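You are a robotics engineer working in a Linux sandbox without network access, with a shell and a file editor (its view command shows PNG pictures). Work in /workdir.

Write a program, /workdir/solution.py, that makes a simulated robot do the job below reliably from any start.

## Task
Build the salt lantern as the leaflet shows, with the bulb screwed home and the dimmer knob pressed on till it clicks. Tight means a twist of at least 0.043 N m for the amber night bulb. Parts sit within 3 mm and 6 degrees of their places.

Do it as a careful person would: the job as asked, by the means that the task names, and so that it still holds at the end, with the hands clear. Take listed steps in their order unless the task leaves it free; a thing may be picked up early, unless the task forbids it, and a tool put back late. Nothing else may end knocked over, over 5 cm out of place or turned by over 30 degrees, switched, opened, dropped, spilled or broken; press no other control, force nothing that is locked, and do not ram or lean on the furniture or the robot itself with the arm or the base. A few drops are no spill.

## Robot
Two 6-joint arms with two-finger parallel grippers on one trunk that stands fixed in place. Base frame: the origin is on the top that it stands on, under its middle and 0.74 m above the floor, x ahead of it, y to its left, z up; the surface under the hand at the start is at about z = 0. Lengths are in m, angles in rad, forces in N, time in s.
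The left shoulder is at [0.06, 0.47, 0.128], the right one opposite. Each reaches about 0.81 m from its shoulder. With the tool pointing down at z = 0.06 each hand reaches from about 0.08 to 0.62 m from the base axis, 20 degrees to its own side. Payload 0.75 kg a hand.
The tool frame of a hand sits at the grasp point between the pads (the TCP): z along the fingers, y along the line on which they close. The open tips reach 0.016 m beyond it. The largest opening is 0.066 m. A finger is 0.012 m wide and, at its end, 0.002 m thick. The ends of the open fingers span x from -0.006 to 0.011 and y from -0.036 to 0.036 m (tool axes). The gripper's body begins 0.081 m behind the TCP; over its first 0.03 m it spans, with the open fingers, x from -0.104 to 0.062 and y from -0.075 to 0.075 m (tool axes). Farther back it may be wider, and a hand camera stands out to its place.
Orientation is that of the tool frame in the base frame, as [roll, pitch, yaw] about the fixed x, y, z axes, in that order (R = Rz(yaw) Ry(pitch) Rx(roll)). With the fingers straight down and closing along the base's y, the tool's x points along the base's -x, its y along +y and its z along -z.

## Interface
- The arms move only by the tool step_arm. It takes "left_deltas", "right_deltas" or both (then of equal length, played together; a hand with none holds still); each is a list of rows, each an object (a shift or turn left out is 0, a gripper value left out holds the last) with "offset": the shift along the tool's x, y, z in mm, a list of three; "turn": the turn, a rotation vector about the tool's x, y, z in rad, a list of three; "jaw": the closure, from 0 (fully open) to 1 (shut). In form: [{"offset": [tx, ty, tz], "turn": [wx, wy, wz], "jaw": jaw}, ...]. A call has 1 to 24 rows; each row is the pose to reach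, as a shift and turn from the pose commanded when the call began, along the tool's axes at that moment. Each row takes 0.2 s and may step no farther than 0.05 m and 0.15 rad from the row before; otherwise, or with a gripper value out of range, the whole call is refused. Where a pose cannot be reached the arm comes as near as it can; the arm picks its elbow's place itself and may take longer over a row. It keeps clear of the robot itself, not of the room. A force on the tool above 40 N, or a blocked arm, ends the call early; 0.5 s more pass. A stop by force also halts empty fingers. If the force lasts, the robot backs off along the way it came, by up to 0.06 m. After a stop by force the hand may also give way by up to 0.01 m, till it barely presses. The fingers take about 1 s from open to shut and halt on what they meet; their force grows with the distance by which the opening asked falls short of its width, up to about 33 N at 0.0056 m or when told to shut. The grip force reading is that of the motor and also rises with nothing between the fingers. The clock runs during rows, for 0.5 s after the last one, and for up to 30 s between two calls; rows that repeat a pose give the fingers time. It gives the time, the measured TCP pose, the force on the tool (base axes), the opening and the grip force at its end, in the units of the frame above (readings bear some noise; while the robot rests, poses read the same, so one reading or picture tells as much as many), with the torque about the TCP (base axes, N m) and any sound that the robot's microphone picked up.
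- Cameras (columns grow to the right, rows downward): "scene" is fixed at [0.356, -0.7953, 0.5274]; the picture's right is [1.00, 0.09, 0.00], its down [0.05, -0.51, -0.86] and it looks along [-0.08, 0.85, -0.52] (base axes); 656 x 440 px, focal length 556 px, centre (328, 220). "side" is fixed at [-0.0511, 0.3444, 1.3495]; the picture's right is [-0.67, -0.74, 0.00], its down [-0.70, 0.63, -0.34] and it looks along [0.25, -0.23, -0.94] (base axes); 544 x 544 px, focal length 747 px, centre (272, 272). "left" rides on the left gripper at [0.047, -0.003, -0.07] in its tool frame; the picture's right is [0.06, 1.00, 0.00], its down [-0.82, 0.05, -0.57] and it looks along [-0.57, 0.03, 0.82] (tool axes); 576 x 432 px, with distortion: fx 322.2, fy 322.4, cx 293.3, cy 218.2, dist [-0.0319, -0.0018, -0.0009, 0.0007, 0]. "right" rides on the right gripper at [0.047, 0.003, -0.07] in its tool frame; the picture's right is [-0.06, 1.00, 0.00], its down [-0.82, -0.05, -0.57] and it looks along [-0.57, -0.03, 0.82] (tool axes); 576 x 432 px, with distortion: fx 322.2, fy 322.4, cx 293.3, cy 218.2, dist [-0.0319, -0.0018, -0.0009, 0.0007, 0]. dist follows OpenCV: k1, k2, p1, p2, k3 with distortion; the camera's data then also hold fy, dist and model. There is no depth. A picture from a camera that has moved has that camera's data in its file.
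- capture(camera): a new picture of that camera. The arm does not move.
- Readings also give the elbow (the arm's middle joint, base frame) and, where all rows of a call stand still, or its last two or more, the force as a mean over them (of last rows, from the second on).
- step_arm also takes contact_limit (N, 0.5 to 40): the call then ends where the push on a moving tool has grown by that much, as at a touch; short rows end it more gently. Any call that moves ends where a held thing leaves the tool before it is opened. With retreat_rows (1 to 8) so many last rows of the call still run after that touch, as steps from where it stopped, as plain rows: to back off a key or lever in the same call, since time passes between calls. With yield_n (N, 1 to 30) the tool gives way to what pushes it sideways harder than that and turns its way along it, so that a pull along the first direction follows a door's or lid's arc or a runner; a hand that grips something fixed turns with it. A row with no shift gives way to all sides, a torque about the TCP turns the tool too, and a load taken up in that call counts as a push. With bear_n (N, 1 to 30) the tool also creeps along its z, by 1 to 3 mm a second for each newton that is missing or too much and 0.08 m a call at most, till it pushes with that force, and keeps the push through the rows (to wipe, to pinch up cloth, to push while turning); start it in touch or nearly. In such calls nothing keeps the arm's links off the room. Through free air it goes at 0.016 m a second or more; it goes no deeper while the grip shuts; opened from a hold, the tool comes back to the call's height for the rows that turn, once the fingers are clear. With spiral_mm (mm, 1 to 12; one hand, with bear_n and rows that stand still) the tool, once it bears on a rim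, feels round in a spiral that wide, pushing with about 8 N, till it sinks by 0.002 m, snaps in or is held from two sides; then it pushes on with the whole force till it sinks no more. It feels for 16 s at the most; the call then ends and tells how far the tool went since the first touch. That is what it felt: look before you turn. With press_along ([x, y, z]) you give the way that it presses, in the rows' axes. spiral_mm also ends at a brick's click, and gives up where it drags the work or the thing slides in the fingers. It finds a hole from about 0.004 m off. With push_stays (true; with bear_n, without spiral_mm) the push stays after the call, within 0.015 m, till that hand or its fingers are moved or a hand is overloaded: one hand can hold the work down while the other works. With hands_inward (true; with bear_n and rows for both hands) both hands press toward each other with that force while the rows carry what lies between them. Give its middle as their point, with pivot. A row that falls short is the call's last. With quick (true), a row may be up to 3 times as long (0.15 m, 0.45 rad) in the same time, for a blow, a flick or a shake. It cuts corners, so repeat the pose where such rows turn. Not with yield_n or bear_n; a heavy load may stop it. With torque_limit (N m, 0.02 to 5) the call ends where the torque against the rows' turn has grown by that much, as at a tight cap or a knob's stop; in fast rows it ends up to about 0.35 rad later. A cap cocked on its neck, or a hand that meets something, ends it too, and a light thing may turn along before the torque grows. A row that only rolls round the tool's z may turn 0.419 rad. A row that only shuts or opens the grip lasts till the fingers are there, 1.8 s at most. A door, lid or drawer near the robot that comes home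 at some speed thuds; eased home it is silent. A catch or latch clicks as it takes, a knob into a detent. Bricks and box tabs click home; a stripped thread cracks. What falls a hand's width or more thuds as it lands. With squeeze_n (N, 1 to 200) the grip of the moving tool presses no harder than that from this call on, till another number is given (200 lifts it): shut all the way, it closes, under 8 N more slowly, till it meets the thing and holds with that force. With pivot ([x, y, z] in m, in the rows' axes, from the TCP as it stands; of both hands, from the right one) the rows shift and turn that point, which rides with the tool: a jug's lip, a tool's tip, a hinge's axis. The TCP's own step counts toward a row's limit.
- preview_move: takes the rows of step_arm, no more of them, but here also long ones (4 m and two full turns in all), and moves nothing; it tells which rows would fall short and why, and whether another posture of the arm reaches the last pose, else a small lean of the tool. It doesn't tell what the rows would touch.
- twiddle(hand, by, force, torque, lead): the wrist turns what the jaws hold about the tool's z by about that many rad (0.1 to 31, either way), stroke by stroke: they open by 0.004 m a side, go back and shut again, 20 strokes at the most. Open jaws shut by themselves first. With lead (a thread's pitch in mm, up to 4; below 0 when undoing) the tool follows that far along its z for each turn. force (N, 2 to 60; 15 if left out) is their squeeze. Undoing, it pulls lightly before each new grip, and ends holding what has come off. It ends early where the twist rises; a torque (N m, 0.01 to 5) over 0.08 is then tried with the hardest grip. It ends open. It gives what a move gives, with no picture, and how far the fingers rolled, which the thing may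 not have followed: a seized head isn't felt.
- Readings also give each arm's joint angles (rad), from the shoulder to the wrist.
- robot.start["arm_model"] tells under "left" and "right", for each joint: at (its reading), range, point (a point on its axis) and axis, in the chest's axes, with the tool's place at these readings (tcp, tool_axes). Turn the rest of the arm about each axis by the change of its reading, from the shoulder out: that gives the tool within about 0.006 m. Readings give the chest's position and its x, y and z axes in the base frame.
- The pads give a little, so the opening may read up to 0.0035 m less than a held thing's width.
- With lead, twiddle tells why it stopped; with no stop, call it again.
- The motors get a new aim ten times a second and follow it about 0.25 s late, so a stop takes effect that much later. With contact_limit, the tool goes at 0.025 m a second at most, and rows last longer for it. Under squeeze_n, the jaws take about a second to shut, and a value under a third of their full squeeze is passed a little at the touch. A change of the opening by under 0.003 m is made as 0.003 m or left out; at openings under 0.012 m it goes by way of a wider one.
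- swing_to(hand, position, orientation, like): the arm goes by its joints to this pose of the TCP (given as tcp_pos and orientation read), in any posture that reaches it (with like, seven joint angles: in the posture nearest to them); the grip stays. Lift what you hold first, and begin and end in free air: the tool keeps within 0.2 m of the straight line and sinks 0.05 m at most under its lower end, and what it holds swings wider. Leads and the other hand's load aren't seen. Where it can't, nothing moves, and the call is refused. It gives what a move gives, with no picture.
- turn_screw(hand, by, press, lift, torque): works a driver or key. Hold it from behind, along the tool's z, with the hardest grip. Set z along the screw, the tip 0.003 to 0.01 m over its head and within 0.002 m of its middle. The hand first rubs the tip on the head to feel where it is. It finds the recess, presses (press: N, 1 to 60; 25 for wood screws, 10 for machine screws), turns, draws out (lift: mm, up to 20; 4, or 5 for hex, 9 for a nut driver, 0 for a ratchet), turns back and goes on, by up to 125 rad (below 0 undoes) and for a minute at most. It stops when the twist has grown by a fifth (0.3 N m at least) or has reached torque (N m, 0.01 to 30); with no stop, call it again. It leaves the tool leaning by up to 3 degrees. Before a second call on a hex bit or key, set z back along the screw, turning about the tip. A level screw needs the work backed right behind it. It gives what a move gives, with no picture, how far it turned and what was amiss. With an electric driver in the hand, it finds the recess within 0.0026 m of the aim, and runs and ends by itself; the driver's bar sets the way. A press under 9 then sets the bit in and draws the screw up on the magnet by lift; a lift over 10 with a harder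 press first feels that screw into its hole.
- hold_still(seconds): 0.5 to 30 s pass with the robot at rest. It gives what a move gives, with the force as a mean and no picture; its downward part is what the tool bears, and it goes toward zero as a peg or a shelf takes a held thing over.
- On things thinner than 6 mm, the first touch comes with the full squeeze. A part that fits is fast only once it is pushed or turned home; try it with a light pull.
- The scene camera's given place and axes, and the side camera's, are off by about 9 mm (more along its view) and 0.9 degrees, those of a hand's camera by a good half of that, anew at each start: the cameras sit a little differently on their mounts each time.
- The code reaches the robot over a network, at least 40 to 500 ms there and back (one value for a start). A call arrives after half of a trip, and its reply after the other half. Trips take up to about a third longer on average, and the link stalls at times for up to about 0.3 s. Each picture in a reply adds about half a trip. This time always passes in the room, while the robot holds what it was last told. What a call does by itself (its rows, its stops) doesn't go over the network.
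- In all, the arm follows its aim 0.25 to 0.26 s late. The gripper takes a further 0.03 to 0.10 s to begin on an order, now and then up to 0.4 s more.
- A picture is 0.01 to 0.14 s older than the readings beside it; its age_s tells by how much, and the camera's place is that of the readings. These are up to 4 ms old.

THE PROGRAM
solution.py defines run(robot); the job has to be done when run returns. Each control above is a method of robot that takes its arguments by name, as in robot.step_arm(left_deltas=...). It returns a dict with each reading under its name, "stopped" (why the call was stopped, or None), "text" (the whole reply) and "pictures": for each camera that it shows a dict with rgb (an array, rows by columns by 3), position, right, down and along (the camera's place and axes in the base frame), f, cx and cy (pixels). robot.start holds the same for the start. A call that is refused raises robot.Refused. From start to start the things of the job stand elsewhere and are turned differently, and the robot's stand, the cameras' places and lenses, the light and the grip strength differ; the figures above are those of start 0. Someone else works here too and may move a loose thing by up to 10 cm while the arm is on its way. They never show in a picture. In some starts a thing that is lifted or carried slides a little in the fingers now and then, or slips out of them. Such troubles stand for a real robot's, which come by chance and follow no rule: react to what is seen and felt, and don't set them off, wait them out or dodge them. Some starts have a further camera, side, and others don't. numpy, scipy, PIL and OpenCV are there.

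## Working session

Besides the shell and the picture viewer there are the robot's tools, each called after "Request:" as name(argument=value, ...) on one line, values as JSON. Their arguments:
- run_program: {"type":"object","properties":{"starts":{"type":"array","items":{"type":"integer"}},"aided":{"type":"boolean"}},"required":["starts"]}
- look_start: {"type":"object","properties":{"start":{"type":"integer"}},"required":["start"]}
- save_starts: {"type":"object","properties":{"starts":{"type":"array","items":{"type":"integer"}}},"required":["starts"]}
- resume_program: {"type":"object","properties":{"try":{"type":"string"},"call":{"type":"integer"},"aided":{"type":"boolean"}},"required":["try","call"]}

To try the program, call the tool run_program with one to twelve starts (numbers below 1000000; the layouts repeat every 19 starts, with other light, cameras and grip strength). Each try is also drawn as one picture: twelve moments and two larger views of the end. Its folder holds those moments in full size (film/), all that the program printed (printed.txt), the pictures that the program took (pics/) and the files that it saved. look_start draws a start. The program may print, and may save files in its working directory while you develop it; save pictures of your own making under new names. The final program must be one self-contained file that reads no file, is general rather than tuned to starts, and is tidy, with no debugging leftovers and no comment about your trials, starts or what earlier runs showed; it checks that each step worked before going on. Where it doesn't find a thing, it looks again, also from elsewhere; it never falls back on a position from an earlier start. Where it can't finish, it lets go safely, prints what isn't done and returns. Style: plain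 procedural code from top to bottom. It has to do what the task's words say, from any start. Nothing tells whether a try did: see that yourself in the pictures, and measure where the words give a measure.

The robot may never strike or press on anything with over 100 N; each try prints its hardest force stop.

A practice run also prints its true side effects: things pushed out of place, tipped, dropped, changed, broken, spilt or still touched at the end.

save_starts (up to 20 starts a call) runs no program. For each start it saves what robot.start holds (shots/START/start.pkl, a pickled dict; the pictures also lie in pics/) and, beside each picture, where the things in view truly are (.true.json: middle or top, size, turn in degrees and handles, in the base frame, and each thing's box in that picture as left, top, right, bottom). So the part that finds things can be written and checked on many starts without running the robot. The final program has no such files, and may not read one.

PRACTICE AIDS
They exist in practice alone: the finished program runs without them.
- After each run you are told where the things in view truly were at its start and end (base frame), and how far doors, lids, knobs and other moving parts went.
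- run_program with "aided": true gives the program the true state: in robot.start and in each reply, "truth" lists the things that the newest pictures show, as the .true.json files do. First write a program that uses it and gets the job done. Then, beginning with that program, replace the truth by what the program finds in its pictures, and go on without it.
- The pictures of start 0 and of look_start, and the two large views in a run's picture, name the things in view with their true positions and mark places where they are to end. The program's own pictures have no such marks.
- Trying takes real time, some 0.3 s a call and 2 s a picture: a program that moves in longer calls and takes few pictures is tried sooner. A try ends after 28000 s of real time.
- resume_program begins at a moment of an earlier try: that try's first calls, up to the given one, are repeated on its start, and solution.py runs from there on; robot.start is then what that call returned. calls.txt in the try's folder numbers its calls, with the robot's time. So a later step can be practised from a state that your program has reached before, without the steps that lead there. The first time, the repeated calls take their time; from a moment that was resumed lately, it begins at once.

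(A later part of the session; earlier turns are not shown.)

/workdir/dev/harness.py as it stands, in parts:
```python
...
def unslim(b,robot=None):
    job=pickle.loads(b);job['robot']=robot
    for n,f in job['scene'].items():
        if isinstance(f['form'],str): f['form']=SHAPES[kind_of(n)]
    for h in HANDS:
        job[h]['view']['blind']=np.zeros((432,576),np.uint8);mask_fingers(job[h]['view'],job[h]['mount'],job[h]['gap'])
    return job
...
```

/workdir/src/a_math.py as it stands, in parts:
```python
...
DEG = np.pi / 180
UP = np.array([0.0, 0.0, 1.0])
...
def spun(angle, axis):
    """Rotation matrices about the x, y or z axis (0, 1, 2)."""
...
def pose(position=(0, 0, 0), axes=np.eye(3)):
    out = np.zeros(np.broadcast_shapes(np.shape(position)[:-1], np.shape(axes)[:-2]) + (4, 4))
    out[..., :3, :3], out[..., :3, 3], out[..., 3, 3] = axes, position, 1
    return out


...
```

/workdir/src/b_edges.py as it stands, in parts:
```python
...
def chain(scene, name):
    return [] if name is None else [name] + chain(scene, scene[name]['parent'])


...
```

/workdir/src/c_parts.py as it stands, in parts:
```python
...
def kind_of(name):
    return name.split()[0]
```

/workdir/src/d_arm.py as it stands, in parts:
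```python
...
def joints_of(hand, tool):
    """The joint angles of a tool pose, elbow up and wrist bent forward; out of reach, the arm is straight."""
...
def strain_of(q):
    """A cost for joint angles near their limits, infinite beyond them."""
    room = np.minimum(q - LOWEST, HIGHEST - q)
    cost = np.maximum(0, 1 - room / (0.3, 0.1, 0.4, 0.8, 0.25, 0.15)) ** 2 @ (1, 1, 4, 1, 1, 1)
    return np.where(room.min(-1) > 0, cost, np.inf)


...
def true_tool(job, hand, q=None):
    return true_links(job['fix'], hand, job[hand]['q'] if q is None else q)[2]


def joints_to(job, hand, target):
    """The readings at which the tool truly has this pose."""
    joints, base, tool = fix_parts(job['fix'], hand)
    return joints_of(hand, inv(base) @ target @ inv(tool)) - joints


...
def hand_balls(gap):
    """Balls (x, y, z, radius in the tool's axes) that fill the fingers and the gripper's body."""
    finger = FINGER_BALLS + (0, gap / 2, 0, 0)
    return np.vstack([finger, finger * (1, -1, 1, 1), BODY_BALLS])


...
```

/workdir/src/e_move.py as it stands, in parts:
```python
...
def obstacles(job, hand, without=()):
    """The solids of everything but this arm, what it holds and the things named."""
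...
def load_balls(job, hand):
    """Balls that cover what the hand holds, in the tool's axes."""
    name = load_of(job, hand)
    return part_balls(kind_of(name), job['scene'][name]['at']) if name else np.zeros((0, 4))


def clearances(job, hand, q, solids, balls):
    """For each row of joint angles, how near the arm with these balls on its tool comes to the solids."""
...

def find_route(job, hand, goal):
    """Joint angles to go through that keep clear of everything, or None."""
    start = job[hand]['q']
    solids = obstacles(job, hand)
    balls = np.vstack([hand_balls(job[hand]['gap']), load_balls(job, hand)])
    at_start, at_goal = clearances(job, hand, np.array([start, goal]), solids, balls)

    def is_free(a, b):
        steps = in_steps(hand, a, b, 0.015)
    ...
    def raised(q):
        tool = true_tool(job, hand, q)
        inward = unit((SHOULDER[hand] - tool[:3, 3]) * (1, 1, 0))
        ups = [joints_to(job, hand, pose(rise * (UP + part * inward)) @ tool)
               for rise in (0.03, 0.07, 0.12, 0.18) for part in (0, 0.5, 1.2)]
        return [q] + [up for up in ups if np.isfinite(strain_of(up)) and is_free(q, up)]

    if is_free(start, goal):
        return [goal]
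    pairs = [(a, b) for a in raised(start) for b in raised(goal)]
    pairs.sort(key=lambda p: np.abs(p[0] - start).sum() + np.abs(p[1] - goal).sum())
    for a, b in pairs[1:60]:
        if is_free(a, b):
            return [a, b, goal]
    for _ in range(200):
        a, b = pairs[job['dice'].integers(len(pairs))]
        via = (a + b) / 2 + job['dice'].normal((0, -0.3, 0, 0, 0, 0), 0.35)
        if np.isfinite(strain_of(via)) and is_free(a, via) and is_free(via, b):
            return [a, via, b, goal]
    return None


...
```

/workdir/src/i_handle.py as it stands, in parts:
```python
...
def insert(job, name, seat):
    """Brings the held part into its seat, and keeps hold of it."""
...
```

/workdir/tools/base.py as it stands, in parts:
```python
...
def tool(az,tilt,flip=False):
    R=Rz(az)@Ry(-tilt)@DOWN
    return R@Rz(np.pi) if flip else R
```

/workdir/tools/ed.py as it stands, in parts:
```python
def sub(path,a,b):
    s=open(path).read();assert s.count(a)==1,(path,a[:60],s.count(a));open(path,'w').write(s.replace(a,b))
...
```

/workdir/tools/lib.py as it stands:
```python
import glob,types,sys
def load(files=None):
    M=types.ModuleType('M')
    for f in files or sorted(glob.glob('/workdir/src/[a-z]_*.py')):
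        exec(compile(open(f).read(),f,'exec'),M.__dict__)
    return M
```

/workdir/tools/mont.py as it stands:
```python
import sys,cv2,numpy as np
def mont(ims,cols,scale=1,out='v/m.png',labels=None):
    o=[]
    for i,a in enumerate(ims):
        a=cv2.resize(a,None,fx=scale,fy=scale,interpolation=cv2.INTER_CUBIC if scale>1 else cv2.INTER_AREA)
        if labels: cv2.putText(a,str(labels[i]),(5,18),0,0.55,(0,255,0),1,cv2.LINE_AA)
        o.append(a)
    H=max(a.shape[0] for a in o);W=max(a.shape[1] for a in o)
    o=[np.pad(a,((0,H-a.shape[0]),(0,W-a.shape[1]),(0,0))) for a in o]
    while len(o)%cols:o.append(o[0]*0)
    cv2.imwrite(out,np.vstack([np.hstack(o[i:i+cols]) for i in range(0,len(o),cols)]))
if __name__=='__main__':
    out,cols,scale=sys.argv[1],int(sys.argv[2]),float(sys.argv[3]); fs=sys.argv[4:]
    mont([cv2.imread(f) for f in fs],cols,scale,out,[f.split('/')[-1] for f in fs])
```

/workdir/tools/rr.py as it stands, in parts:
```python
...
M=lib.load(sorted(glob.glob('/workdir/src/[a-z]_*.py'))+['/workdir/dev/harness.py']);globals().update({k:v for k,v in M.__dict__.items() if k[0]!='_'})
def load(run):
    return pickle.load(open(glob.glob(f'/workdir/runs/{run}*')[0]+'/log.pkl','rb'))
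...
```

```bash
cd /workdir && cat src/h_grip.py; cat src/d_arm.py
```

```text
# ---------------------------------------------------------------- choosing a grip

PAD = np.array([0.002, 0.0, 0.008])
DOWN = np.diag([-1.0, 1.0, -1.0])
WIDTH = {'knob': 0.026, 'reflector': 0.052, 'bulb': 0.026, 'post': 0.026, 'tile': 0.012, 'roof': 0.0515, 'dome': 0.054}
OPENING = {'knob': 0.046, 'reflector': WIDEST, 'bulb': 0.039, 'post': 0.044, 'tile': 0.030, 'roof': 0.063, 'dome': WIDEST}
WAIST = {'knob': 0.012, 'reflector': 0.0105, 'dome': 0.018, 'bulb': 0.026}
DEPTHS = ((0.0, 0.044), (0.4, 0.030), (1.0, 0.018))
ROUND = flat(0.0, 0.0, 0.0, np.arange(24) * 15 * DEG)


def grip(point, bearing, tilt):
    """The tool's pose, in a part's axes, with the pads at the point. With tilt above 0 the camera is uppermost."""
    return pose(point, spun(bearing, 2) @ DOWN @ spun(tilt * DEG, 1)) @ pose(-PAD)


def post_grip(high, k, tilt):
    """The pads lie beside the groove that they would else sink into."""
    return grip((-0.005 * (1 - k % 2), 0.005 * (k % 2), high), k * np.pi / 2, tilt)


def grips_of(kind):
    """Pairs of a cost and a grip with which a part can be built in."""
    if kind in ('knob', 'reflector', 'dome'):
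        return [((t / 25) ** 2, grip((0, 0, WAIST[kind] + abs(t) * 0.02 * MM), 0, t)) for t in range(-40, 41, 10)]
    if kind == 'bulb':
        return [(cost, pose((0, 0, high + PAD[2]), DOWN)) for cost, high in ((0.0, 0.041), (0.8, 0.045))]
    if kind == 'post':
        return [((t / 30) ** 2 + cost, post_grip(POST_HIGH - down, k, t))
                for cost, down in DEPTHS for k in range(4) for t in range(-50, 51, 10)]
    if kind == 'tile':
        return [((t / 30) ** 2 + cost, grip((0, 0, TILE_HIGH - down), side * np.pi / 2, t))
                for cost, down in DEPTHS for side in (-1, 1) for t in range(-40, 41, 10)]
    return [((t / 20) ** 2, turn(z=k * np.pi / 2) @ grip((0, 0.0473, 0.0095), side, t))
            for k in range(4) for side in (0, np.pi) for t in range(-30, 31, 10)]


def any_grips(kind):
    """Pairs of a cost and a grip with which a part can be taken up however it lies, and be handed over."""
    tilts = range(-165, 181, 15)
    if kind in LOOSE:
        heights = ((0.0, WAIST[kind]), (0.6, 0.042))[:1 + (kind == 'bulb')]
        return [(cost + 150 * out, grip((0, 0, high), 0, t) @ shift(z=-out))
                for cost, high in heights for out in (0, 0.0035) for t in tilts]
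    if kind == 'post':
        return [(abs(z - 0.04) * 15, post_grip(z, k, t)) for z in (0.02, 0.04, 0.065, 0.095) for k in range(4) for t in tilts]
    if kind == 'tile':
        return [(0.0, grip((0, 0, TILE_HIGH / 2), side * np.pi / 2, t) @ shift(z=-out))
                for out in (0.01, 0.03) for side in (-1, 1) for t in tilts]
    return [(cost, over @ hold) for cost, hold in grips_of(kind) for over in (np.eye(4), shift(z=ROOF_HIGH) @ turn(x=np.pi))]


def fits_hand(kind, hold):
    """Whether the part keeps clear of the gripper's body and the camera in this grip."""
    solids = np.array([np.r_[s[:3], np.eye(3).ravel(), s[3:]] for s in SHAPES[kind]['solids']])
    return (depth_to(solids, apply(hold, BODY_BALLS[:, :3])) - BODY_BALLS[:, 3]).min() > 0.007


def depth_of(kind, hold):
    """How far the part reaches back between the fingers, from their tips."""
    solids = SHAPES[kind]['solids']
    rims = np.vstack([solids[:, :3] + solids[:, 3:6] * corner for corner in np.column_stack(grid_of(*[(-1, 1)] * 3))])
    return float(np.clip(0.016 - apply(inv(hold), rims)[:, 2].min(), 0.015, 0.06))


def reach_cost(job, hand, tools, rise):
    """The strain of tool poses together with that of the same poses raised, and drawn back."""
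    low, high, back = (joints_to(job, hand, poses) for poses in (tools, shift(z=rise) @ tools, tools @ shift(z=-0.06)))
    return (strain_of(low) + 0.5 * strain_of(high) + 0.3 * np.minimum(strain_of(back), 12)
            + np.where(np.abs(low - high).max(-1) > 0.3 + 8 * rise, np.inf, 0))


def cheapest_clear(job, hand, tools, costs, rise, solids, balls, limit=np.inf):
    """Of these tool poses, the cost and index of the best one that the hand can come down to without touching."""
    best = (limit, None)
    for i in np.argsort(costs):
        if costs[i] >= best[0]:
            break
        way = np.array([tools[i], shift(z=0.006) @ tools[i], shift(z=rise / 2) @ tools[i], shift(z=rise) @ tools[i],
                        tools[i] @ shift(z=-0.02), tools[i] @ shift(z=-0.04), tools[i] @ shift(z=-0.06)])
        room = clearances(job, hand, joints_to(job, hand, way), solids, balls)
        total = costs[i] + 4 * max(0, 1 - room[1:].min() / 0.009) ** 2
        if room.min() > 0 and total < best[0]:
            best = (total, i)
    return best


def fixed_obstacles(job, hand, name):
    return obstacles(job, hand, [n for n in job['scene'] if n == name or kind_of(chain(job['scene'], n)[-1]) in HANDS])


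def spins_of(kind):
    return ROUND if kind in LOOSE else ROUND[:1]


def takes_of(job, name, hand, grips):
    """The costs of the grips that fit, the grips, the part's equal turns, and the costs of reaching each grip at each turn."""
    kind, at = kind_of(name), world_of(job['scene'], name)
    spins = spins_of(kind)
    base, holds = (np.array(column) for column in zip(*[g for g in grips if fits_hand(kind, g[1])]))
    tools = at @ spins @ holds[:, None]
    before = tools @ np.array([[shift(z=-depth_of(kind, hold) - 0.012)] for hold in holds])
    slant = np.abs(tools[..., 2, 1])
    costs = reach_cost(job, hand, tools, 0.03) + 3 * slant
    for failed in job['failed grips']:
        costs += 3 * (np.abs(tools - failed) < (0.2, 0.2, 0.2, 0.015)).all((2, 3))
    possible = (slant < 0.6) & (tools[..., 2, 2] < -0.3) & np.isfinite(strain_of(joints_to(job, hand, before)))
    return base, holds, spins, np.where(possible, costs, np.inf)


def plan_grip(job, name, seats, rise):
    """The cost, hand and grip that take a part from where it is to one of the seats (poses in the world's axes).
    The grip is in the part's axes."""
    kind, at = kind_of(name), world_of(job['scene'], name)
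    best = (np.inf, None, None)
    for hand in HANDS:
        solids, balls = fixed_obstacles(job, hand, name), hand_balls(OPENING[kind])
        base, holds, spins, take_costs = takes_of(job, name, hand, grips_of(kind))
        put_costs = reach_cost(job, hand, seats @ holds[:, None], rise)
        least = base + take_costs.min(1) + put_costs.min(1)
        for g in np.argsort(least):
            if least[g] >= best[0]:
                break
            take, i = cheapest_clear(job, hand, at @ spins @ holds[g], take_costs[g], 0.03, solids, balls)
            if i is not None:
                total, j = cheapest_clear(job, hand, seats @ holds[g], base[g] + take + put_costs[g], rise, solids, balls, best[0])
                if j is not None:
                    best = (total, hand, spins[i] @ holds[g])
    return best


def final_grips(job, name, hand, seats, rise):
    """Pairs of a cost and a grip with which this hand can bring a part to one of the seats."""
    kind = kind_of(name)
    solids, balls = fixed_obstacles(job, hand, name), hand_balls(OPENING[kind])
    found = []
    for base, hold in grips_of(kind):
        if fits_hand(kind, hold):
            cost, j = cheapest_clear(job, hand, seats @ hold, base + reach_cost(job, hand, seats @ hold, rise), rise, solids, balls)
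            if j is not None:
                found.append((cost, hold))
    return sorted(found, key=lambda pair: pair[0])[:30]


def room_between(kind, first, second):
    """How near two hands come when one takes a part, with the second grip, from the other."""
    def swept(hold, gap, backs):
        balls = hand_balls(gap)
        return np.vstack([np.c_[apply(hold @ shift(z=-back), balls[:, :3]), balls[:, 3]] for back in backs])

    gaps = []
    for staying, moving in ((first, second), (second, first)):
        a, b = swept(staying, WIDTH[kind], (0,)), swept(moving, OPENING[kind], (0, 0.012, 0.03, 0.06))
        gaps.append((np.linalg.norm(a[:, None, :3] - b[:, :3], axis=2) - a[:, 3:] - b[:, 3]).min())
    return min(gaps)


def plan_handover(job, name, giver, first, grips):
    """The cost, the giver's tool pose and the taker's grip (one of these) for passing a part on in the air."""
    kind, taker = kind_of(name), OTHER[giver]
    options = []
    for cost, hold in grips:
        for spin in spins_of(kind)[::2]:
            room = room_between(kind, first, spin @ hold)
            if room > 0.0005:
                options.append((cost + 6 * max(0, 1 - room / 0.009) ** 2, spin @ hold))
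    if not options:
        return np.inf, None, None
    x, y, z, bearing, lean, roll = grid_of((0.21, 0.28, 0.35), (-0.1, 0.0, 0.1), (0.15, 0.21, 0.28), np.arange(-4, 5) * 20 * DEG,
                                           np.arange(0, 101, 20) * DEG, np.arange(12) * 30 * DEG)
    bearing = bearing + np.arctan2(y - SHOULDER[taker][1], x - SHOULDER[taker][0])
    tools = pose(np.c_[x, y, z], spun(bearing, 2) @ spun(np.pi - lean, 1) @ spun(roll, 2))
    costs = 8 * z + lean ** 2 + sum(strain_of(joints_to(job, taker, tools @ shift(z=-back))) for back in (0, 0.06))
    tools, costs = tools[np.argsort(costs)[:6000]], np.sort(costs)[:6000]
    solids = fixed_obstacles(job, giver, name)
    best = (np.inf, None, None)
    for cost, hold in sorted(options, key=lambda pair: pair[0])[:8]:
        others = tools @ inv(hold) @ first
        totals = cost + costs + sum(strain_of(joints_to(job, giver, others @ shift(z=-back))) for back in (0, 0.06))
        apart = WRIST_TO_TCP * (others[:, 1, 2] - tools[:, 1, 2]) * np.sign(SHOULDER[taker][1])
        totals[apart < 0.12] = np.inf
        for some in np.array_split(np.argsort(totals)[:600], 12):
            if totals[some[0]] >= best[0]:
                break
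            for hand, poses, grasp in ((taker, tools, hold), (giver, others, first)):
                balls = np.vstack([hand_balls(OPENING[kind]), part_balls(kind, inv(grasp))])
                totals[some[clearances(job, hand, joints_to(job, hand, poses[some]), solids, balls) < 0.025]] = np.inf
            i = some[np.argmin(totals[some])]
            if totals[i] < best[0]:
                best = (totals[i], others[i], hold)
    return best


def can_pass(kind, first, second):
    return any(first[:3, 2] @ hold[:3, 2] > -0.6 and room_between(kind, first, hold) > 0.005
               for hold in spins_of(kind)[::6] @ second)


def one_step_back(kind, grips):
    """From each hand's pairs of a cost and a grip, those from which a part can be handed over to one of them."""
    found = {}
    for hand in HANDS:
        pairs = [(7 + base + next((cost for cost, then in grips[OTHER[hand]][:8] if can_pass(kind, hold, then)), np.inf), hold)
                 for base, hold in any_grips(kind) if grips[OTHER[hand]] and fits_hand(kind, hold)]
        found[hand] = sorted([pair for pair in pairs if np.isfinite(pair[0])], key=lambda pair: pair[0])
    return found


def plan_passing(job, name, starts, seats, rise):
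    """The best first handover toward a grip that suits a seat, at once or after one or two more. Starts are triples of
    a cost, a hand and its grip, cheapest first. Gives the whole cost, the start's index, the giver's tool pose and
    the taker's grip."""
    grips = {hand: final_grips(job, name, hand, seats, rise) for hand in HANDS}
    best = (np.inf, 0, None, None)
    for more in range(3):
        for i, (cost, giver, first) in enumerate(starts):
            if cost + 2 + 7 * more < best[0]:
                passing, tool, hold = plan_handover(job, name, giver, first, grips[OTHER[giver]])
                if cost + passing < best[0]:
                    best = (cost + passing, i, tool, hold)
        if more == 2 or best[0] < starts[0][0] + 9 + 7 * more:
            return best
        grips = one_step_back(kind_of(name), grips)


def ways_to_take(job, name):
    """Triples of a cost, a hand and a grip with which a part can be taken up as it lies, cheapest first."""
    kind, at = kind_of(name), world_of(job['scene'], name)
    found = []
    for hand in HANDS:
        solids, balls = fixed_obstacles(job, hand, name), hand_balls(OPENING[kind])
        base, holds, spins, costs = takes_of(job, name, hand, any_grips(kind))
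        tools = at @ spins @ holds[:, None]
        costs = costs + base[:, None] + 2 * (1 + tools[..., 2, 2])
        for g in np.argsort(costs.min(1))[:40]:
            cost, i = cheapest_clear(job, hand, tools[g], costs[g], 0.03, solids, balls)
            if i is not None:
                found.append((cost, hand, spins[i] @ holds[g]))
    return sorted(found, key=lambda way: way[0])


def plan_relay(job, name, seats, rise):
    """The cost, hand and grip for taking a part up so that it can be handed on till it can be brought to a seat."""
    ways = ways_to_take(job, name)
    if not ways:
        return np.inf, None, None
    cost, i, _, _ = plan_passing(job, name, ways, seats, rise)
    return (min(cost, 40), *ways[i][1:])


def plan_seat(job, name, seats, rise):
    """The cost and index of the seat that suits the grip on a held part best; the index is None if none does."""
    hand = job['scene'][name]['parent']
    tools = shift(z=0.004) @ seats @ inv(job['scene'][name]['at'])
    return cheapest_clear(job, hand, tools, reach_cost(job, hand, tools, rise), rise, fixed_obstacles(job, hand, name),
                          hand_balls(min(WIDEST, job[hand]['gap'] + 0.012)))


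def seats_of(kind, k=0):
    """Where a part belongs, in the plinth's axes, in all its equal turns; and the height over that at which it first
    meets what takes it."""
    quarter = turn(z=k * np.pi / 2)
    roof = POST_HIGH - HOLE_DEEP
    return {'knob': (shift(y=SHAFT_AT) @ ROUND, SHAFT_HIGH),
            'reflector': (ROUND, SOCKET_HIGH),
            'bulb': (shift(z=SOCKET_HIGH - 0.014) @ ROUND, 0.014),
            'post': (quarter @ shift(POST_REACH, -POST_REACH, -HOLE_DEEP) @ ROUND[:1], HOLE_DEEP),
            'tile': (quarter @ shift(0.0562) @ ROUND[::12], roof),
            'roof': (shift(z=roof) @ ROUND[::6], 0.010),
            'dome': (shift(z=roof + ROOF_HIGH - 0.008) @ ROUND, 0.008)}[kind]
# ---------------------------------------------------------------- the arms' geometry

HANDS = ('right', 'left')
OTHER = {'right': 'left', 'left': 'right'}
SHOULDER = {'right': np.array([0.06, -0.47, 0.128]), 'left': np.array([0.06, 0.47, 0.128])}
UPPER_ARM = np.array([0.05955, 0.0, 0.3])
FOREARM = 0.3
WRIST_TO_TCP = 0.1998
WIDEST = 0.066
LOWEST = np.array([-2.4, -1.1, 0.42, -2.4, 0.2, -2.95])
HIGHEST = np.array([2.4, 1.17, 2.7, 2.4, 2.12, 2.95])


def links_of(hand, q):
    """The elbow, the wrist and the tool's pose at these joint angles."""
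    upper = spun(q[..., 0], 2) @ spun(q[..., 1], 1)
    fore = upper @ spun(q[..., 2], 1)
    axes = fore @ spun(q[..., 3], 2) @ spun(q[..., 4], 1) @ spun(q[..., 5], 2)
    elbow = SHOULDER[hand] + upper @ UPPER_ARM
    wrist = elbow + FOREARM * fore[..., 2]
    return elbow, wrist, pose(wrist + WRIST_TO_TCP * axes[..., 2], axes)


def joints_of(hand, tool):
    """The joint angles of a tool pose, elbow up and wrist bent forward; out of reach, the arm is straight."""
    wrist = tool[..., :3, 3] - WRIST_TO_TCP * tool[..., :3, 2] - SHOULDER[hand]
    upper, kink = np.linalg.norm(UPPER_ARM), np.arctan2(UPPER_ARM[0], UPPER_ARM[2])
    bend = np.arccos(np.clip(((wrist ** 2).sum(-1) - upper ** 2 - FOREARM ** 2) / (2 * upper * FOREARM), -1, 1))
    waist = np.arctan2(wrist[..., 1], wrist[..., 0])
    lift = (np.arctan2(np.hypot(wrist[..., 0], wrist[..., 1]), wrist[..., 2]) - kink
            - np.arctan2(FOREARM * np.sin(bend), upper + FOREARM * np.cos(bend)))
    rest = np.swapaxes(spun(waist, 2) @ spun(lift + bend + kink, 1), -1, -2) @ tool[..., :3, :3]
    return np.stack([waist, lift, bend + kink, np.arctan2(rest[..., 1, 2], rest[..., 0, 2]),
                     np.arccos(np.clip(rest[..., 2, 2], -1, 1)), np.arctan2(rest[..., 2, 1], -rest[..., 2, 0])], -1)


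def strain_of(q):
    """A cost for joint angles near their limits, infinite beyond them."""
    room = np.minimum(q - LOWEST, HIGHEST - q)
    cost = np.maximum(0, 1 - room / (0.3, 0.1, 0.4, 0.8, 0.25, 0.15)) ** 2 @ (1, 1, 4, 1, 1, 1)
    return np.where(room.min(-1) > 0, cost, np.inf)


# ---------------------------------------------------------------- where the hands truly are
# The motors' readings are off by some degrees. job['fix'] holds, for each arm, the offsets of its joints, of its
# base, of its tool and a rest that holds only near the last posture seen; then the board's x, y and yaw.
# Every picture in which a hand's camera finds known things corrects it (a Kalman filter).

FIX_OF = {'right': slice(0, 24), 'left': slice(24, 48)}
LOCAL_DOUBT = doubt_of(0.4, 0.4, 0.12, 0.12)
ARM_DOUBT = np.r_[0.02, 0.02, 0.04, 0.05, 0.04, 0.05, doubt_of(4, 3, 0.6, 0.3), doubt_of(1.5, 2, 0.4, 0.4), LOCAL_DOUBT]


def fix_parts(fix, hand):
    joints, base, tool, local = fix[FIX_OF[hand]].reshape(4, 6)
    return joints, pose(SHOULDER[hand]) @ nudge(base) @ pose(-SHOULDER[hand]), nudge(tool + local)


def true_links(fix, hand, q):
    joints, base, tool = fix_parts(fix, hand)
    elbow, wrist, read = links_of(hand, q + joints)
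    return apply(base, elbow), apply(base, wrist), base @ read @ tool


def true_tool(job, hand, q=None):
    return true_links(job['fix'], hand, job[hand]['q'] if q is None else q)[2]


def joints_to(job, hand, target):
    """The readings at which the tool truly has this pose."""
    joints, base, tool = fix_parts(job['fix'], hand)
    return joints_of(hand, inv(base) @ target @ inv(tool)) - joints


def over_board(fix, hand, q):
    return inv(flat(fix[48], fix[49], 0.0, fix[50])) @ true_links(fix, hand, q)[2]


def fix_slopes(fix, hand, q):
    back = inv(over_board(fix, hand, q))
    slopes = np.zeros((6, len(fix)))
    for i in np.r_[FIX_OF[hand], 48:51]:
        slopes[:, i] = six_of(back @ over_board(fix + 1e-5 * (np.arange(len(fix)) == i), hand, q)) / 1e-5
    return slopes


def age_fix(job, hand):
    """Lets the local part of the fix fade with the way that the arm has gone since it was last seen."""
    arm = job[hand]
    keep = 0.95 * np.exp(-0.5 * (np.linalg.norm(arm['q'] - arm['seen at']) / 0.4) ** 2)
    local = np.arange(FIX_OF[hand].stop - 6, FIX_OF[hand].stop)
    job['fix'][local] *= keep
    job['spread'][local] *= keep
    job['spread'][:, local] *= keep
    job['spread'][local, local] += (1 - keep ** 2) * LOCAL_DOUBT ** 2
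    arm['seen at'] = arm['q']


def tool_doubt(job, hand):
    slopes = fix_slopes(job['fix'], hand, job[hand]['q'])
    return np.sqrt(np.diag(slopes @ job['spread'] @ slopes.T))


def correct_fix(job, hand, seen, spread):
    """Takes in a sighting of the tool's pose over the board, unless it is too far from what was expected."""
    noise = 3 * spread + np.diag(doubt_of(0.15, 0.15, 0.06, 0.06) ** 2)
    fix, q = job['fix'], job[hand]['q']
    for _ in range(3):
        slopes = fix_slopes(fix, hand, q)
        news = six_of(inv(over_board(fix, hand, q)) @ seen) + slopes @ (fix - job['fix'])
        weight = np.linalg.inv(slopes @ job['spread'] @ slopes.T + noise)
        gain = job['spread'] @ slopes.T @ weight
        fix = job['fix'] + gain @ news
    surprise = news @ weight @ news
    if surprise < 60:
        job['fix'], job['spread'] = fix, job['spread'] - gain @ slopes @ job['spread']
    return surprise < 60


# ---------------------------------------------------------------- the arms' bulk

FINGER_BALLS = MM * np.array([(-1, 2, 14, 2.5), (6, 2, 14, 2.5), (-3, 5, 2, 5), (7, 5, 2, 5), (-7, 9, -12, 7.5),
                              (8, 9, -12, 7.5), (-11, 13, -28, 10), (8, 13, -28, 10), (-16, 18, -48, 13),
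                              (8, 18, -48, 13), (-22, 24, -70, 16), (8, 24, -70, 16)])
BODY_BALLS = MM * np.array([(x, y, -97, 18) for x in (-28, 0, 28) for y in (-58, -29, 0, 29, 58)]
                           + [(50, -12, -82, 18), (50, 12, -82, 18), (-88, 0, -110, 29), (-58, 0, -115, 26),
                              (0, 0, -135, 45), (0, 0, -170, 42), (0, 0, -200, 42)])


def hand_balls(gap):
    """Balls (x, y, z, radius in the tool's axes) that fill the fingers and the gripper's body."""
    finger = FINGER_BALLS + (0, gap / 2, 0, 0)
    return np.vstack([finger, finger * (1, -1, 1, 1), BODY_BALLS])


def hand_shape(gap):
    steps = MM * np.array([(2, 3, 15, 7, 2, 16), (0, 7, 28, 14, -14, 2), (-2, 13, 40, 22, -38, -14),
                           (-5, 23, 62, 38, -81, -38)])
    fingers = [block(x, side * (gap / 2 + y), *rest) for x, y, *rest in steps for side in (-1, 1)]
    return shape(solids=fingers + [block(0, 0, 0.090, 0.150, -0.115, -0.081), block(0.050, 0, 0.036, 0.056, -0.100, -0.064),
                                   block(-0.075, 0, 0.076, 0.050, -0.138, -0.086), rod(0, 0, 0.045, -0.240, -0.115)])


def limb(start, end, radius):
    along = unit(end - start)
    across = unit(np.cross(along, (0.1, 0.9, 0.3)))
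    return frame(pose(start, np.column_stack([across, np.cross(along, across), along])), use=0,
                 form=shape(solids=[rod(0, 0, radius, -radius, np.linalg.norm(end - start) + radius)]))


def place_arms(job):
    """Brings the board and the arms in the scene up to date."""
    scene = job['scene']
    if 'board' in scene:
        scene['board']['at'] = flat(job['fix'][48], job['fix'][49], 0.0, job['fix'][50])
    for hand in HANDS:
        elbow, wrist, tool = true_links(job['fix'], hand, job[hand]['q'])
        scene[hand] = frame(tool, form=hand_shape(job[hand]['gap']), use=0)
        scene[hand + ' eye'] = frame(job[hand]['mount'], parent=hand)
        scene[hand + ' forearm'] = limb(elbow, wrist, 0.04)
        scene[hand + ' upper arm'] = limb(SHOULDER[hand], elbow, 0.05)
```

```bash
cd /workdir && cat tools/rr.py; cat tools/lg.sh; cat tools/brief.py; cat dev/full.py; ls dev tools; cat tools/build.py
```

```text
"""offline access to a harness run"""
import sys;sys.path.insert(0,'/workdir/tools')
import lib,glob,pickle,cv2,numpy as np
from mont import mont
import dbg
M=lib.load(sorted(glob.glob('/workdir/src/[a-z]_*.py'))+['/workdir/dev/harness.py']);globals().update({k:v for k,v in M.__dict__.items() if k[0]!='_'})
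def load(run):
    return pickle.load(open(glob.glob(f'/workdir/runs/{run}*')[0]+'/log.pkl','rb'))
def picture(D,n):
    c=[c for c in D['calls'] if c[0]==n][0];(h,p),=c[3]['pictures'].items()
    return h,{**p,'rgb':cv2.imdecode(p['png'],1)}
def at_look(D,n,after=True):
    n,hands,a,b=[l for l in D['looks'] if l[0]>=n][0];job=unslim(b if after else a);views={}
    for k,h in enumerate(hands):
        h,p=picture(D,n-len(hands)+1+k);v=make_view(p);job[h]['view']=mask_fingers(v,job[h]['mount'],job[h]['gap']);views[h+' eye']=v
        job[h]['q']=unslim(b)[h]['q']
    place_arms(job)
    return job,views
def show(run,ns,cols=2,scale=1.3,crop=None,dots=True,out='v/a.png'):
    D=load(run);ims=[];lab=[]
    for n in ns or [l[0] for l in D['looks']]:
        job,views=at_look(D,n)
        for e,v in views.items():
            a=dbg.draw(M,job['scene'] if dots else {e:frame(np.eye(4))},e,v,scale)
            if crop: a=a[int(crop[1]*scale):int(crop[3]*scale),int(crop[0]*scale):int(crop[2]*scale)]
            ims.append(a);lab.append(f'{n} {e}')
    mont(ims,cols,1,out,lab)
if __name__=='__main__':
    import argparse;p=argparse.ArgumentParser();p.add_argument('run');p.add_argument('ns',type=int,nargs='*');p.add_argument('-c',type=int,default=2);p.add_argument('-s',type=float,default=1.2);p.add_argument('-x',type=int,nargs=4);p.add_argument('-n',action='store_true');a=p.parse_args()
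    show(a.run,a.ns,a.c,a.s,a.x,not a.n)
#!/bin/bash
# lg.sh RUN from to
awk -v a=$2 -v b=$3 '{n=substr($1,2)+0; if(n>=a&&n<=b&&$0!~/None stops so far/&&$2!="MARK")print}' /workdir/runs/$1*/log.txt | sed -E 's/ +/ /g' | cut -c1-${4:-150}
import sys,glob,re
for d in sorted(glob.glob(f'/workdir/runs/{sys.argv[1]}*')):
    L=open(d+'/log.txt').read().split('\n');out=[];cur=''
    for l in L:
        m=re.match(r'\[(\d+)\] +(.*)',l)
        if not m: 
            if 'Error' in l: out.append(l)
            continue
        n,t=m.groups();w=t.split()
        if w[0]=='PICK': cur+=f' <{n}:{w[1][:4]}{w[2] if w[2].isdigit() else ""}{[x for x in w if x in("left","right")][0][0]}'
        elif w[0]=='ENTER': cur+='+' if 'True' in t else '-'
        elif w[0]=='BUILT': cur+='>'
        elif w[0] in('SETBACK','ASIDE','REFUSED'): cur+=f'\n   [{n}] {t[:90]}\n  '
        elif w[0]=='SAYS' and w[1]!='twiddle' and 'None stops so far' not in t: cur+=f' ({n} {t[14:70].replace("None ","")})'
        elif w[0]=='END': cur+=f' END {n} cpu {w[-1]}'
    print(d.split('/')[-1],cur,*out)
dev:
common.py
d1.py
e1.py
e2.py
e3.py
e4.py
e5.py
e6.py
e7.py
full.py
harness.py

tools:
b2.py
b_dome.py
base.py
brief.py
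build.py
bundle.py
cal.py
cal2.py
ctl.py
data.py
dbg.py
ed.py
fing.py
g1.py
g2.py
geo.py
kin0.py
kp.py
kp2.py
lg.sh
lib.py
lint.py
mont.py
rep.py
rr.py
starts.py
stiff.py
t_board.py
t_cand.py
t_cand2.py
t_cand3.py
t_cand4.py
t_dbg.py
t_held.py
t_leaf.py
t_leaf2.py
t_loose.py
t_pass.py
t_plan.py
t_relay.py
t_tile.py
table.py
trace.py
import sys,glob
parts=[open(f).read().rstrip('\n') for f in sorted(glob.glob('/workdir/src/[a-z]_*.py'))]
if len(sys.argv)>1: parts+=[open(f'/workdir/dev/{n}.py').read() for n in ['harness','common']+sys.argv[1:]]
open('/workdir/solution.py','w').write('\n\n\n'.join(parts)+'\n')
compile(open('/workdir/solution.py').read(),'solution.py','exec')
```

```bash
cd /workdir && cat dev/harness.py | head -150; cat > tools/t_route.py <<'E'
from rr import *
import time
for run,idx in (('023_start36',-1),('023_start30',2)):
    marks=pickle.load(open(glob.glob(f'/workdir/runs/{run}*')[0]+'/marks.pkl','rb'))
    print(type(marks), len(marks))
    print([ (m[0],m[1]) if isinstance(m,tuple) else m for m in (marks if not isinstance(marks,dict) else marks.keys())][:30])
E
python3 tools/t_route.py
```

```text
import pickle,time,traceback,copy,os,sys
np.set_printoptions(precision=1,suppress=True,linewidth=200)
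DEV={'n':0,'calls':[],'looks':[],'marks':{},'log':[],'t0':time.time()}
SIX=np.array([1e3,1e3,1e3,1/DEG,1/DEG,1/DEG])
def log(*a):
    DEV['log'].append(f"[{DEV['n']}] "+' '.join(f'{x:.2f}' if isinstance(x,(float,np.floating)) else str(x) for x in a))
def slim(job):
    j={k:v for k,v in job.items() if k not in('robot','reply')}
    for h in HANDS: j[h]={**j[h],'view':{k:v for k,v in j[h]['view'].items() if k in('focal','centre','dist')}}
    j['scene']={n:{**f,'form':'kit' if f['form'] is SHAPES.get(kind_of(n),0) else f['form']} for n,f in j['scene'].items()}
    return pickle.dumps(j)
def unslim(b,robot=None):
    job=pickle.loads(b);job['robot']=robot
    for n,f in job['scene'].items():
        if isinstance(f['form'],str): f['form']=SHAPES[kind_of(n)]
    for h in HANDS:
        job[h]['view']['blind']=np.zeros((432,576),np.uint8);mask_fingers(job[h]['view'],job[h]['mount'],job[h]['gap'])
    return job
class Proxy:
    def __init__(s,r): s.r=r;s.start=r.start;s.Refused=r.Refused
    def __getattr__(s,name):
        def call(**kw):
            try: out=getattr(s.r,name)(**kw)
            except s.Refused as e: log('REFUSED',name,e);raise
            DEV['n']+=1
            keep={k:v for k,v in out.items() if k!='pictures'};keep['pictures']={c:{k:v for k,v in p.items() if k!='rgb'} for c,p in out.get('pictures',{}).items()}
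            for c,p in out.get('pictures',{}).items(): keep['pictures'][c]['png']=cv2.imencode('.png',np.asarray(p['rgb']),[cv2.IMWRITE_PNG_COMPRESSION,1])[1]
            DEV['calls'].append((DEV['n'],name,kw,keep))
            if out.get('truth'): DEV['truth']=out['truth']
            if name!='capture':
                extra=[l for l in out['text'].split('\n') if not l.startswith(('time:','left_','right_','chest ','left joints allow','right joints allow','stops so far','head pan')) and l.strip()]
                if extra or out['stopped']: log('SAYS',name,out['stopped'],' | '.join(extra)[:400])
            return out
        return call
def mark(job,label):
    DEV['marks'][label]=(DEV['n'],slim(job));log('MARK',label,'cpu',time.process_time(),'wall',time.time()-DEV['t0'])
def resume(robot,run,label):
    n,b=pickle.load(open(f'/workdir/runs/{run}/marks.pkl','rb'))[label];job=unslim(b,robot);DEV['n']=n
    job['reply']=robot.start
    return job
_look=look
def look(job,*hands):
    before=slim(job);views=_look(job,*hands);DEV['looks'].append((DEV['n'],hands,before,slim(job)))
    job['located']=all(job[h]['located'] for h in hands);log('look',hands,[job[h]['located'] for h in hands],' '.join(f"{n.replace(' ','')}:{f['support']:.2f}/{f['count']}" for n,f in job['scene'].items() if f.get('count',0)>=12 and(f['support']<0.8 or n in('board','plinth') or f['parent'] in HANDS)))
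    return views
_correct=correct_fix
def correct_fix(job,hand,seen,spread):
    d=six_of(inv(over_board(job['fix'],hand,job[hand]['q']))@seen)*SIX;ok=_correct(job,hand,seen,spread)
    if not ok or DEV.get('verbose'): log('fix',hand,ok,d.round(2).tolist())
    return ok
_run=globals().get('run')
def run(robot):
    try: (globals().get('experiment') or _run)(Proxy(robot))
    except SystemExit: pass
    except Exception: log(traceback.format_exc());print(traceback.format_exc()[-700:])
    finally:
        log('END cpu',time.process_time())
        open('log.txt','w').write('\n'.join(DEV['log'])+'\n');pickle.dump(DEV['marks'],open('marks.pkl','wb'))
        pickle.dump({k:DEV[k] for k in('calls','looks')},open('log.pkl','wb'))
def say_truth(word):
    log('   truth',[(t['centre'],t['yaw'],t['tilt']) for t in DEV.get('truth',[]) if word in t['name']])
<class 'dict'> 19
['step 1', 'knob held', 'knob in', 'step 2', 'step 3', 'reflector held', 'reflector in', 'step 4', 'bulb held', 'bulb in', 'step 5', 'step 6', 'step 7', 'step 8', 'step 9', 'step 10', 'step 11', 'step 12', 'step 13']
<class 'dict'> 48
['step 1', 'knob held', 'knob in', 'step 2', 'step 3', 'step 4', 'step 5', 'step 6', 'step 7', 'step 8', 'step 9', 'reflector held', 'reflector in', 'step 10', 'bulb held', 'bulb in', 'step 11', 'step 12', 'step 13', 'post 1 held', 'post 1 in', 'step 14', 'post 0 held', 'post 0 in', 'step 15', 'post 3 held', 'post 3 in', 'step 16', 'post 2 held', 'post 2 in']
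```

```bash
cd /workdir && cat dev/full.py dev/common.py | head -120; cat > tools/t_route.py <<'E'
from rr import *
import time
def explain(job,hand,q):
    scene=job['scene'];balls=np.vstack([hand_balls(job[hand]['gap']),load_balls(job,hand)]);out=[]
    for name,f in scene.items():
        if f['form'] is not None and kind_of(chain(scene,name)[-1])!=hand:
            s=obstacles(job,hand,[n for n in scene if n!=name])
            out.append((round(clearances(job,hand,q,s,balls)[0]*1e3),name))
    return sorted(out)[:3]
if __name__=='__main__':
  for run,lab in (('023_start36','step 13'),('023_start30','step 3')):
    marks=pickle.load(open(glob.glob(f'/workdir/runs/{run}*')[0]+'/marks.pkl','rb'))
    job=unslim(marks[lab][1]);hand='left';q=job[hand]['q']
    goal=joints_of(hand, pose((0.32, 0.45, 0.27), spun(170 * DEG, 1)))
    print(run,q.round(2).tolist(),goal.round(2).tolist(),strain_of(q))
    for t in np.linspace(0,1,11):
        x=q+(goal-q)*t;print(t,(true_tool(job,hand,x)[:3,3]*1e3).round(),explain(job,hand,x))
E
python3 tools/t_route.py
```

```text
def state(job,hand):
    r=job['reply']
    return f"F {np.array(r.get(hand+'_mean force',r[hand+'_force']))} gap {job[hand]['gap']*1e3:.1f}"
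def tilt_of(G): return np.degrees(np.arctan2(np.hypot(G[0,2],G[1,2]),-G[2,2]))*np.sign(G[2,0])
def slip_of(f): return six_of(pose(-PAD)@f['at']@inv(f['gripped'])@pose(PAD))*SIX
def wrapped(fn):
    old=globals()[fn.__name__]
    return lambda *a,**kw:fn(old,*a,**kw)
def spy(fn): globals()[fn.__name__]=wrapped(fn);return globals()[fn.__name__]
@spy
def look(old,job,*hands):
    v=old(job,*hands);name=load_of(job,hands[0])
    if job['located']: DEV['log'].pop()
    if name:
        f=job['scene'][name];log('   look  off',off_seat(job,name,DEV['aimed'])*SIX if 'aimed' in DEV and len(hands)>1 else '','slip',slip_of(f),f"{f['support']:.2f}/{f['count']}")
    return v
@spy
def carry(old,job,name,poses,*a,**kw):
    r=old(job,name,poses,*a,**kw);DEV['aimed']=poses[-1]
    log('   carry off',off_seat(job,name,poses[-1])*SIX,state(job,job['scene'][name]['parent']));return r
@spy
def enter(old,job,name,seat,toward,aside):
    ok=old(job,name,seat,toward,aside);log('ENTER',name,ok,depth_in(job,name,seat)*1e3);return ok
@spy
def pick_up(old,job,name,hand,hold):
    log('PICK',name,hand,f'tilt {tilt_of(hold):.0f} z {apply(hold,PAD)[2]*1e3:.0f}');old(job,name,hand,hold)
    log('   got',six_of(job['scene'][name]['at']@hold)[:3]*1e3,state(job,hand))
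@spy
def eye_up(old,job,name,*hands):
    a=world_of(job['scene'],name)
    try: return old(job,name,*hands)
    finally:
        f=job['scene'][name];d=six_of(inv(a)@world_of(job['scene'],name))*SIX
        if name!='plinth' or f['support']<.72: log('   eye',name,d,f"{f['support']:.2f}/{f['count']}")
@spy
def insert(old,job,name,seat):
    mark(job,name+' held');old(job,name,seat);mark(job,name+' in')
@spy
def bear_down(old,job,hand,*a):
    r=old(job,hand,*a);log('   press',state(job,hand));return r
@spy
def do_step(old,job,step):
    DEV['steps']=DEV.get('steps',0)+1;mark(job,f"step {DEV['steps']}");before=set(job['built'].values())
    if step==DEV.get('stop'): raise SystemExit
    try: old(job,step)
    except Setback as e: log('SETBACK',step,e);raise
    for (kind,k),n in job['built'].items():
        if n not in before: f=job['scene'][n];log('BUILT',n,k,min((six_of(inv(s)@f['at'])*SIX for s in seats_of(kind,k)[0]),key=lambda d:abs(d[5])),f"{f['support']:.2f}/{f['count']}")
def go_on(job,limit=4):
    n=0
    while whats_left(job) and n<limit:
        try: do_step(job,whats_left(job)[0]);n=0
        except Setback as e: print('Setback:',e);n+=1
@spy
def set_aside(old,job,name):
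    log('ASIDE',name)
    try: old(job,name)
    except Setback as e: log('SETBACK aside',e);raise
@spy
def tighten_bulb(old,job):
    try: old(job)
    finally: log('   bulb',np.array(off_home(job,'bulb',seats_of('bulb')[0][0]))*(1e3,1e3,1/DEG));say_truth('bulb')
@spy
def note_part(old,job,name,f):
    old(job,name,f);log('FOUND',name,world_of(job['scene'],name)[:3,3]*1e3,f"{f['support']:.2f}/{f['count']}")
023_start36 [-1.44, 0.29, 1.91, 1.51, 0.79, -0.18] [-0.09, -0.43, 1.86, 0.02, 1.53, -0.09] 0.0
0.0 [275.  12. 128.] [(20, 'right'), (36, 'tile 0'), (63, 'room')]
0.1 [334.  68. 151.] [(1, 'right'), (19, 'tile 1'), (23, 'tile 0')]
0.2 [377. 131. 169.] [(-3, 'right'), (35, 'tile 2'), (41, 'tile 1')]
0.30000000000000004 [403. 195. 183.] [(22, 'right'), (56, 'tile 2'), (58, 'tile 3')]
0.4 [414. 257. 194.] [(42, 'right'), (62, 'sides'), (95, 'tile 2')]
0.5 [413. 312. 204.] [(47, 'sides'), (102, 'right'), (136, 'tile 1')]
0.6000000000000001 [401. 358. 214.] [(36, 'sides'), (156, 'roof'), (164, 'right')]
0.7000000000000001 [383. 394. 225.] [(31, 'sides'), (170, 'roof'), (195, 'board')]
0.8 [362. 420. 237.] [(31, 'sides'), (188, 'roof'), (212, 'board')]
0.9 [338. 438. 251.] [(38, 'sides'), (209, 'roof'), (231, 'board')]
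1.0 [315. 448. 269.] [(47, 'sides'), (231, 'roof'), (250, 'room')]
023_start30 [-1.68, -0.11, 2.17, 0.83, 0.76, -1.08] [-0.09, -0.43, 1.86, 0.02, 1.53, -0.09] 0.0
0.0 [125.  93. 139.] [(27, 'room'), (28, 'right'), (44, 'right forearm')]
0.1 [182. 117. 153.] [(-2, 'right forearm'), (-1, 'right'), (39, 'tile 0')]
0.2 [231. 149. 165.] [(-8, 'right'), (22, 'right forearm'), (38, 'tile 0')]
0.30000000000000004 [271. 187. 177.] [(-9, 'right'), (45, 'sides'), (50, 'tile 0')]
0.4 [300. 228. 189.] [(35, 'right'), (42, 'sides'), (58, 'tile 1')]
0.5 [321. 271. 201.] [(41, 'sides'), (75, 'tile 2'), (77, 'tile 1')]
0.6000000000000001 [333. 313. 213.] [(44, 'sides'), (104, 'tile 2'), (110, 'tile 1')]
0.7000000000000001 [337. 352. 226.] [(50, 'sides'), (139, 'tile 2'), (145, 'tile 3')]
0.8 [335. 388. 239.] [(60, 'sides'), (175, 'tile 2'), (180, 'tile 3')]
0.9 [329. 421. 254.] [(74, 'sides'), (204, 'roof'), (210, 'tile 2')]
1.0 [318. 449. 270.] [(89, 'sides'), (222, 'roof'), (242, 'tile 2')]
```

```bash
cd /workdir && cat tools/ed.py && python3 - <<'E'
import sys;sys.path.insert(0,'tools')
from ed import *
sub('src/e_move.py','''def find_route(job, hand, goal):''','''def grow_route(dice, starts, goals, is_free):
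    """Grows a tree of random steps from the ways that lead out of each end, till the two meet."""
    trees = starts, goals
    for k in range(900):
        grown, other = trees[k % 2], trees[1 - k % 2]
        aim = dice.normal(trees[dice.integers(2)][0][0], dice.choice((0.3, 0.8)))
        way = min(grown, key=lambda way: np.abs(way[-1] - aim).sum())
        step = way[-1] + (aim - way[-1]) * min(1, 0.3 / np.abs(aim - way[-1]).max())
        if np.isfinite(strain_of(step)) and is_free(way[-1], step):
            grown.append(way + [step])
            back = min(other, key=lambda way: np.abs(way[-1] - step).sum())
            if is_free(step, back[-1]):
                return (grown[-1] + back[::-1])[::1 - 2 * (k % 2)]
    return None


def straightened(route, is_free):
    """The stops of a route after its first, without those that can be left out."""
    stops, at = [], 0
    while at < len(route) - 1:
        at = next(k for k in range(len(route) - 1, at, -1) if k == at + 1 or is_free(route[at], route[k]))
        stops.append(route[at])
    return stops


def find_route(job, hand, goal):''')
sub('src/e_move.py','''    pairs = [(a, b) for a in raised(start) for b in raised(goal)]
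    pairs.sort(key=lambda p: np.abs(p[0] - start).sum() + np.abs(p[1] - goal).sum())
    for a, b in pairs[1:60]:
        if is_free(a, b):
            return [a, b, goal]
    for _ in range(200):
        a, b = pairs[job['dice'].integers(len(pairs))]
        via = (a + b) / 2 + job['dice'].normal((0, -0.3, 0, 0, 0, 0), 0.35)
        if np.isfinite(strain_of(via)) and is_free(a, via) and is_free(via, b):
            return [a, via, b, goal]
    return None
''','''    outs, ins = raised(start), raised(goal)
    pairs = sorted([(a, b) for a in outs for b in ins], key=lambda p: np.abs(p[0] - start).sum() + np.abs(p[1] - goal).sum())
    for a, b in pairs[1:60]:
        if is_free(a, b):
            return [a, b, goal]
    route = grow_route(job['dice'], [[start, a] for a in outs], [[goal, b] for b in ins], is_free)
    return route and straightened(route, is_free)
''')
sub('src/e_move.py','''        ups = [joints_to(job, hand, pose(rise * (UP + part * inward)) @ tool)
               for rise in (0.03, 0.07, 0.12, 0.18) for part in (0, 0.5, 1.2)]
''','''        ways = (UP, UP + 0.5 * inward, UP + 1.2 * inward, -tool[:3, 2])
        ups = [joints_to(job, hand, pose(rise * way) @ tool) for rise in (0.03, 0.07, 0.12, 0.18) for way in ways]
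''')
E
cat > tools/t_route2.py <<'E'
from rr import *
import time
from t_route import explain
_g=M.grow_route
def g(*a):
    t=time.time();r=_g(*a);print('   grow',r and len(r),f'{time.time()-t:.1f}s');return r
M.grow_route=g
for run,lab in (('023_start36','step 13'),('023_start30','step 3')):
    marks=pickle.load(open(glob.glob(f'/workdir/runs/{run}*')[0]+'/marks.pkl','rb'))
    for seed in range(4):
        job=unslim(marks[lab][1]);hand='left';job['dice']=np.random.default_rng(seed)
        goal=joints_of(hand, pose((0.32, 0.45, 0.27), spun(170 * DEG, 1)))
        t=time.time();r=M.find_route(job,hand,goal);print(run,f'{time.time()-t:.1f}s',r and [(true_tool(job,hand,x)[:3,3]*1e3).round().tolist() for x in r])
E
python3 tools/t_route2.py
```

```text
def sub(path,a,b):
    s=open(path).read();assert s.count(a)==1,(path,a[:60],s.count(a));open(path,'w').write(s.replace(a,b))
def func(path,name,new):
    """replace top-level def (or remove if new is empty)"""
    import re
    s=open(path).read();m=re.search(r'^def '+name+r'\(.*?(?=^\S|\Z)',s,re.S|re.M) if False else None
    lines=s.split('\n');i=[k for k,l in enumerate(lines) if l.startswith(f'def {name}(')];assert len(i)==1,(path,name,i);i=i[0];j=i+1
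    while j<len(lines) and(lines[j]=='' or lines[j][0]==' '): j+=1
    out=lines[:i]+(new.strip('\n').split('\n')+['',''] if new.strip() else [])+lines[j:]
    open(path,'w').write('\n'.join(out).rstrip('\n')+'\n')
   grow 7 0.0s
023_start36 0.4s [[220.0, 41.0, 162.0], [358.0, 411.0, 216.0], [315.0, 448.0, 269.0]]
   grow 9 0.0s
023_start36 0.4s [[220.0, 41.0, 162.0], [310.0, 133.0, 188.0], [369.0, 433.0, 237.0], [315.0, 448.0, 269.0]]
   grow 11 0.1s
023_start36 0.5s [[220.0, 41.0, 162.0], [367.0, 241.0, 266.0], [386.0, 401.0, 293.0], [315.0, 448.0, 269.0]]
   grow 9 0.0s
023_start36 0.4s [[220.0, 41.0, 162.0], [365.0, 292.0, 198.0], [366.0, 404.0, 183.0], [315.0, 448.0, 269.0]]
   grow 9 0.2s
023_start30 0.5s [[83.0, 144.0, 233.0], [154.0, 194.0, 223.0], [332.0, 391.0, 225.0], [318.0, 449.0, 270.0]]
   grow 12 0.6s
023_start30 1.0s [[136.0, 146.0, 193.0], [206.0, 237.0, 217.0], [349.0, 396.0, 236.0], [318.0, 449.0, 270.0]]
   grow 11 0.3s
023_start30 0.7s [[93.0, 125.0, 193.0], [44.0, 133.0, 219.0], [254.0, 206.0, 305.0], [318.0, 449.0, 270.0]]
   grow 12 1.1s
023_start30 1.5s [[109.0, 167.0, 63.0], [109.0, 249.0, 66.0], [168.0, 317.0, 154.0], [318.0, 449.0, 270.0]]
```

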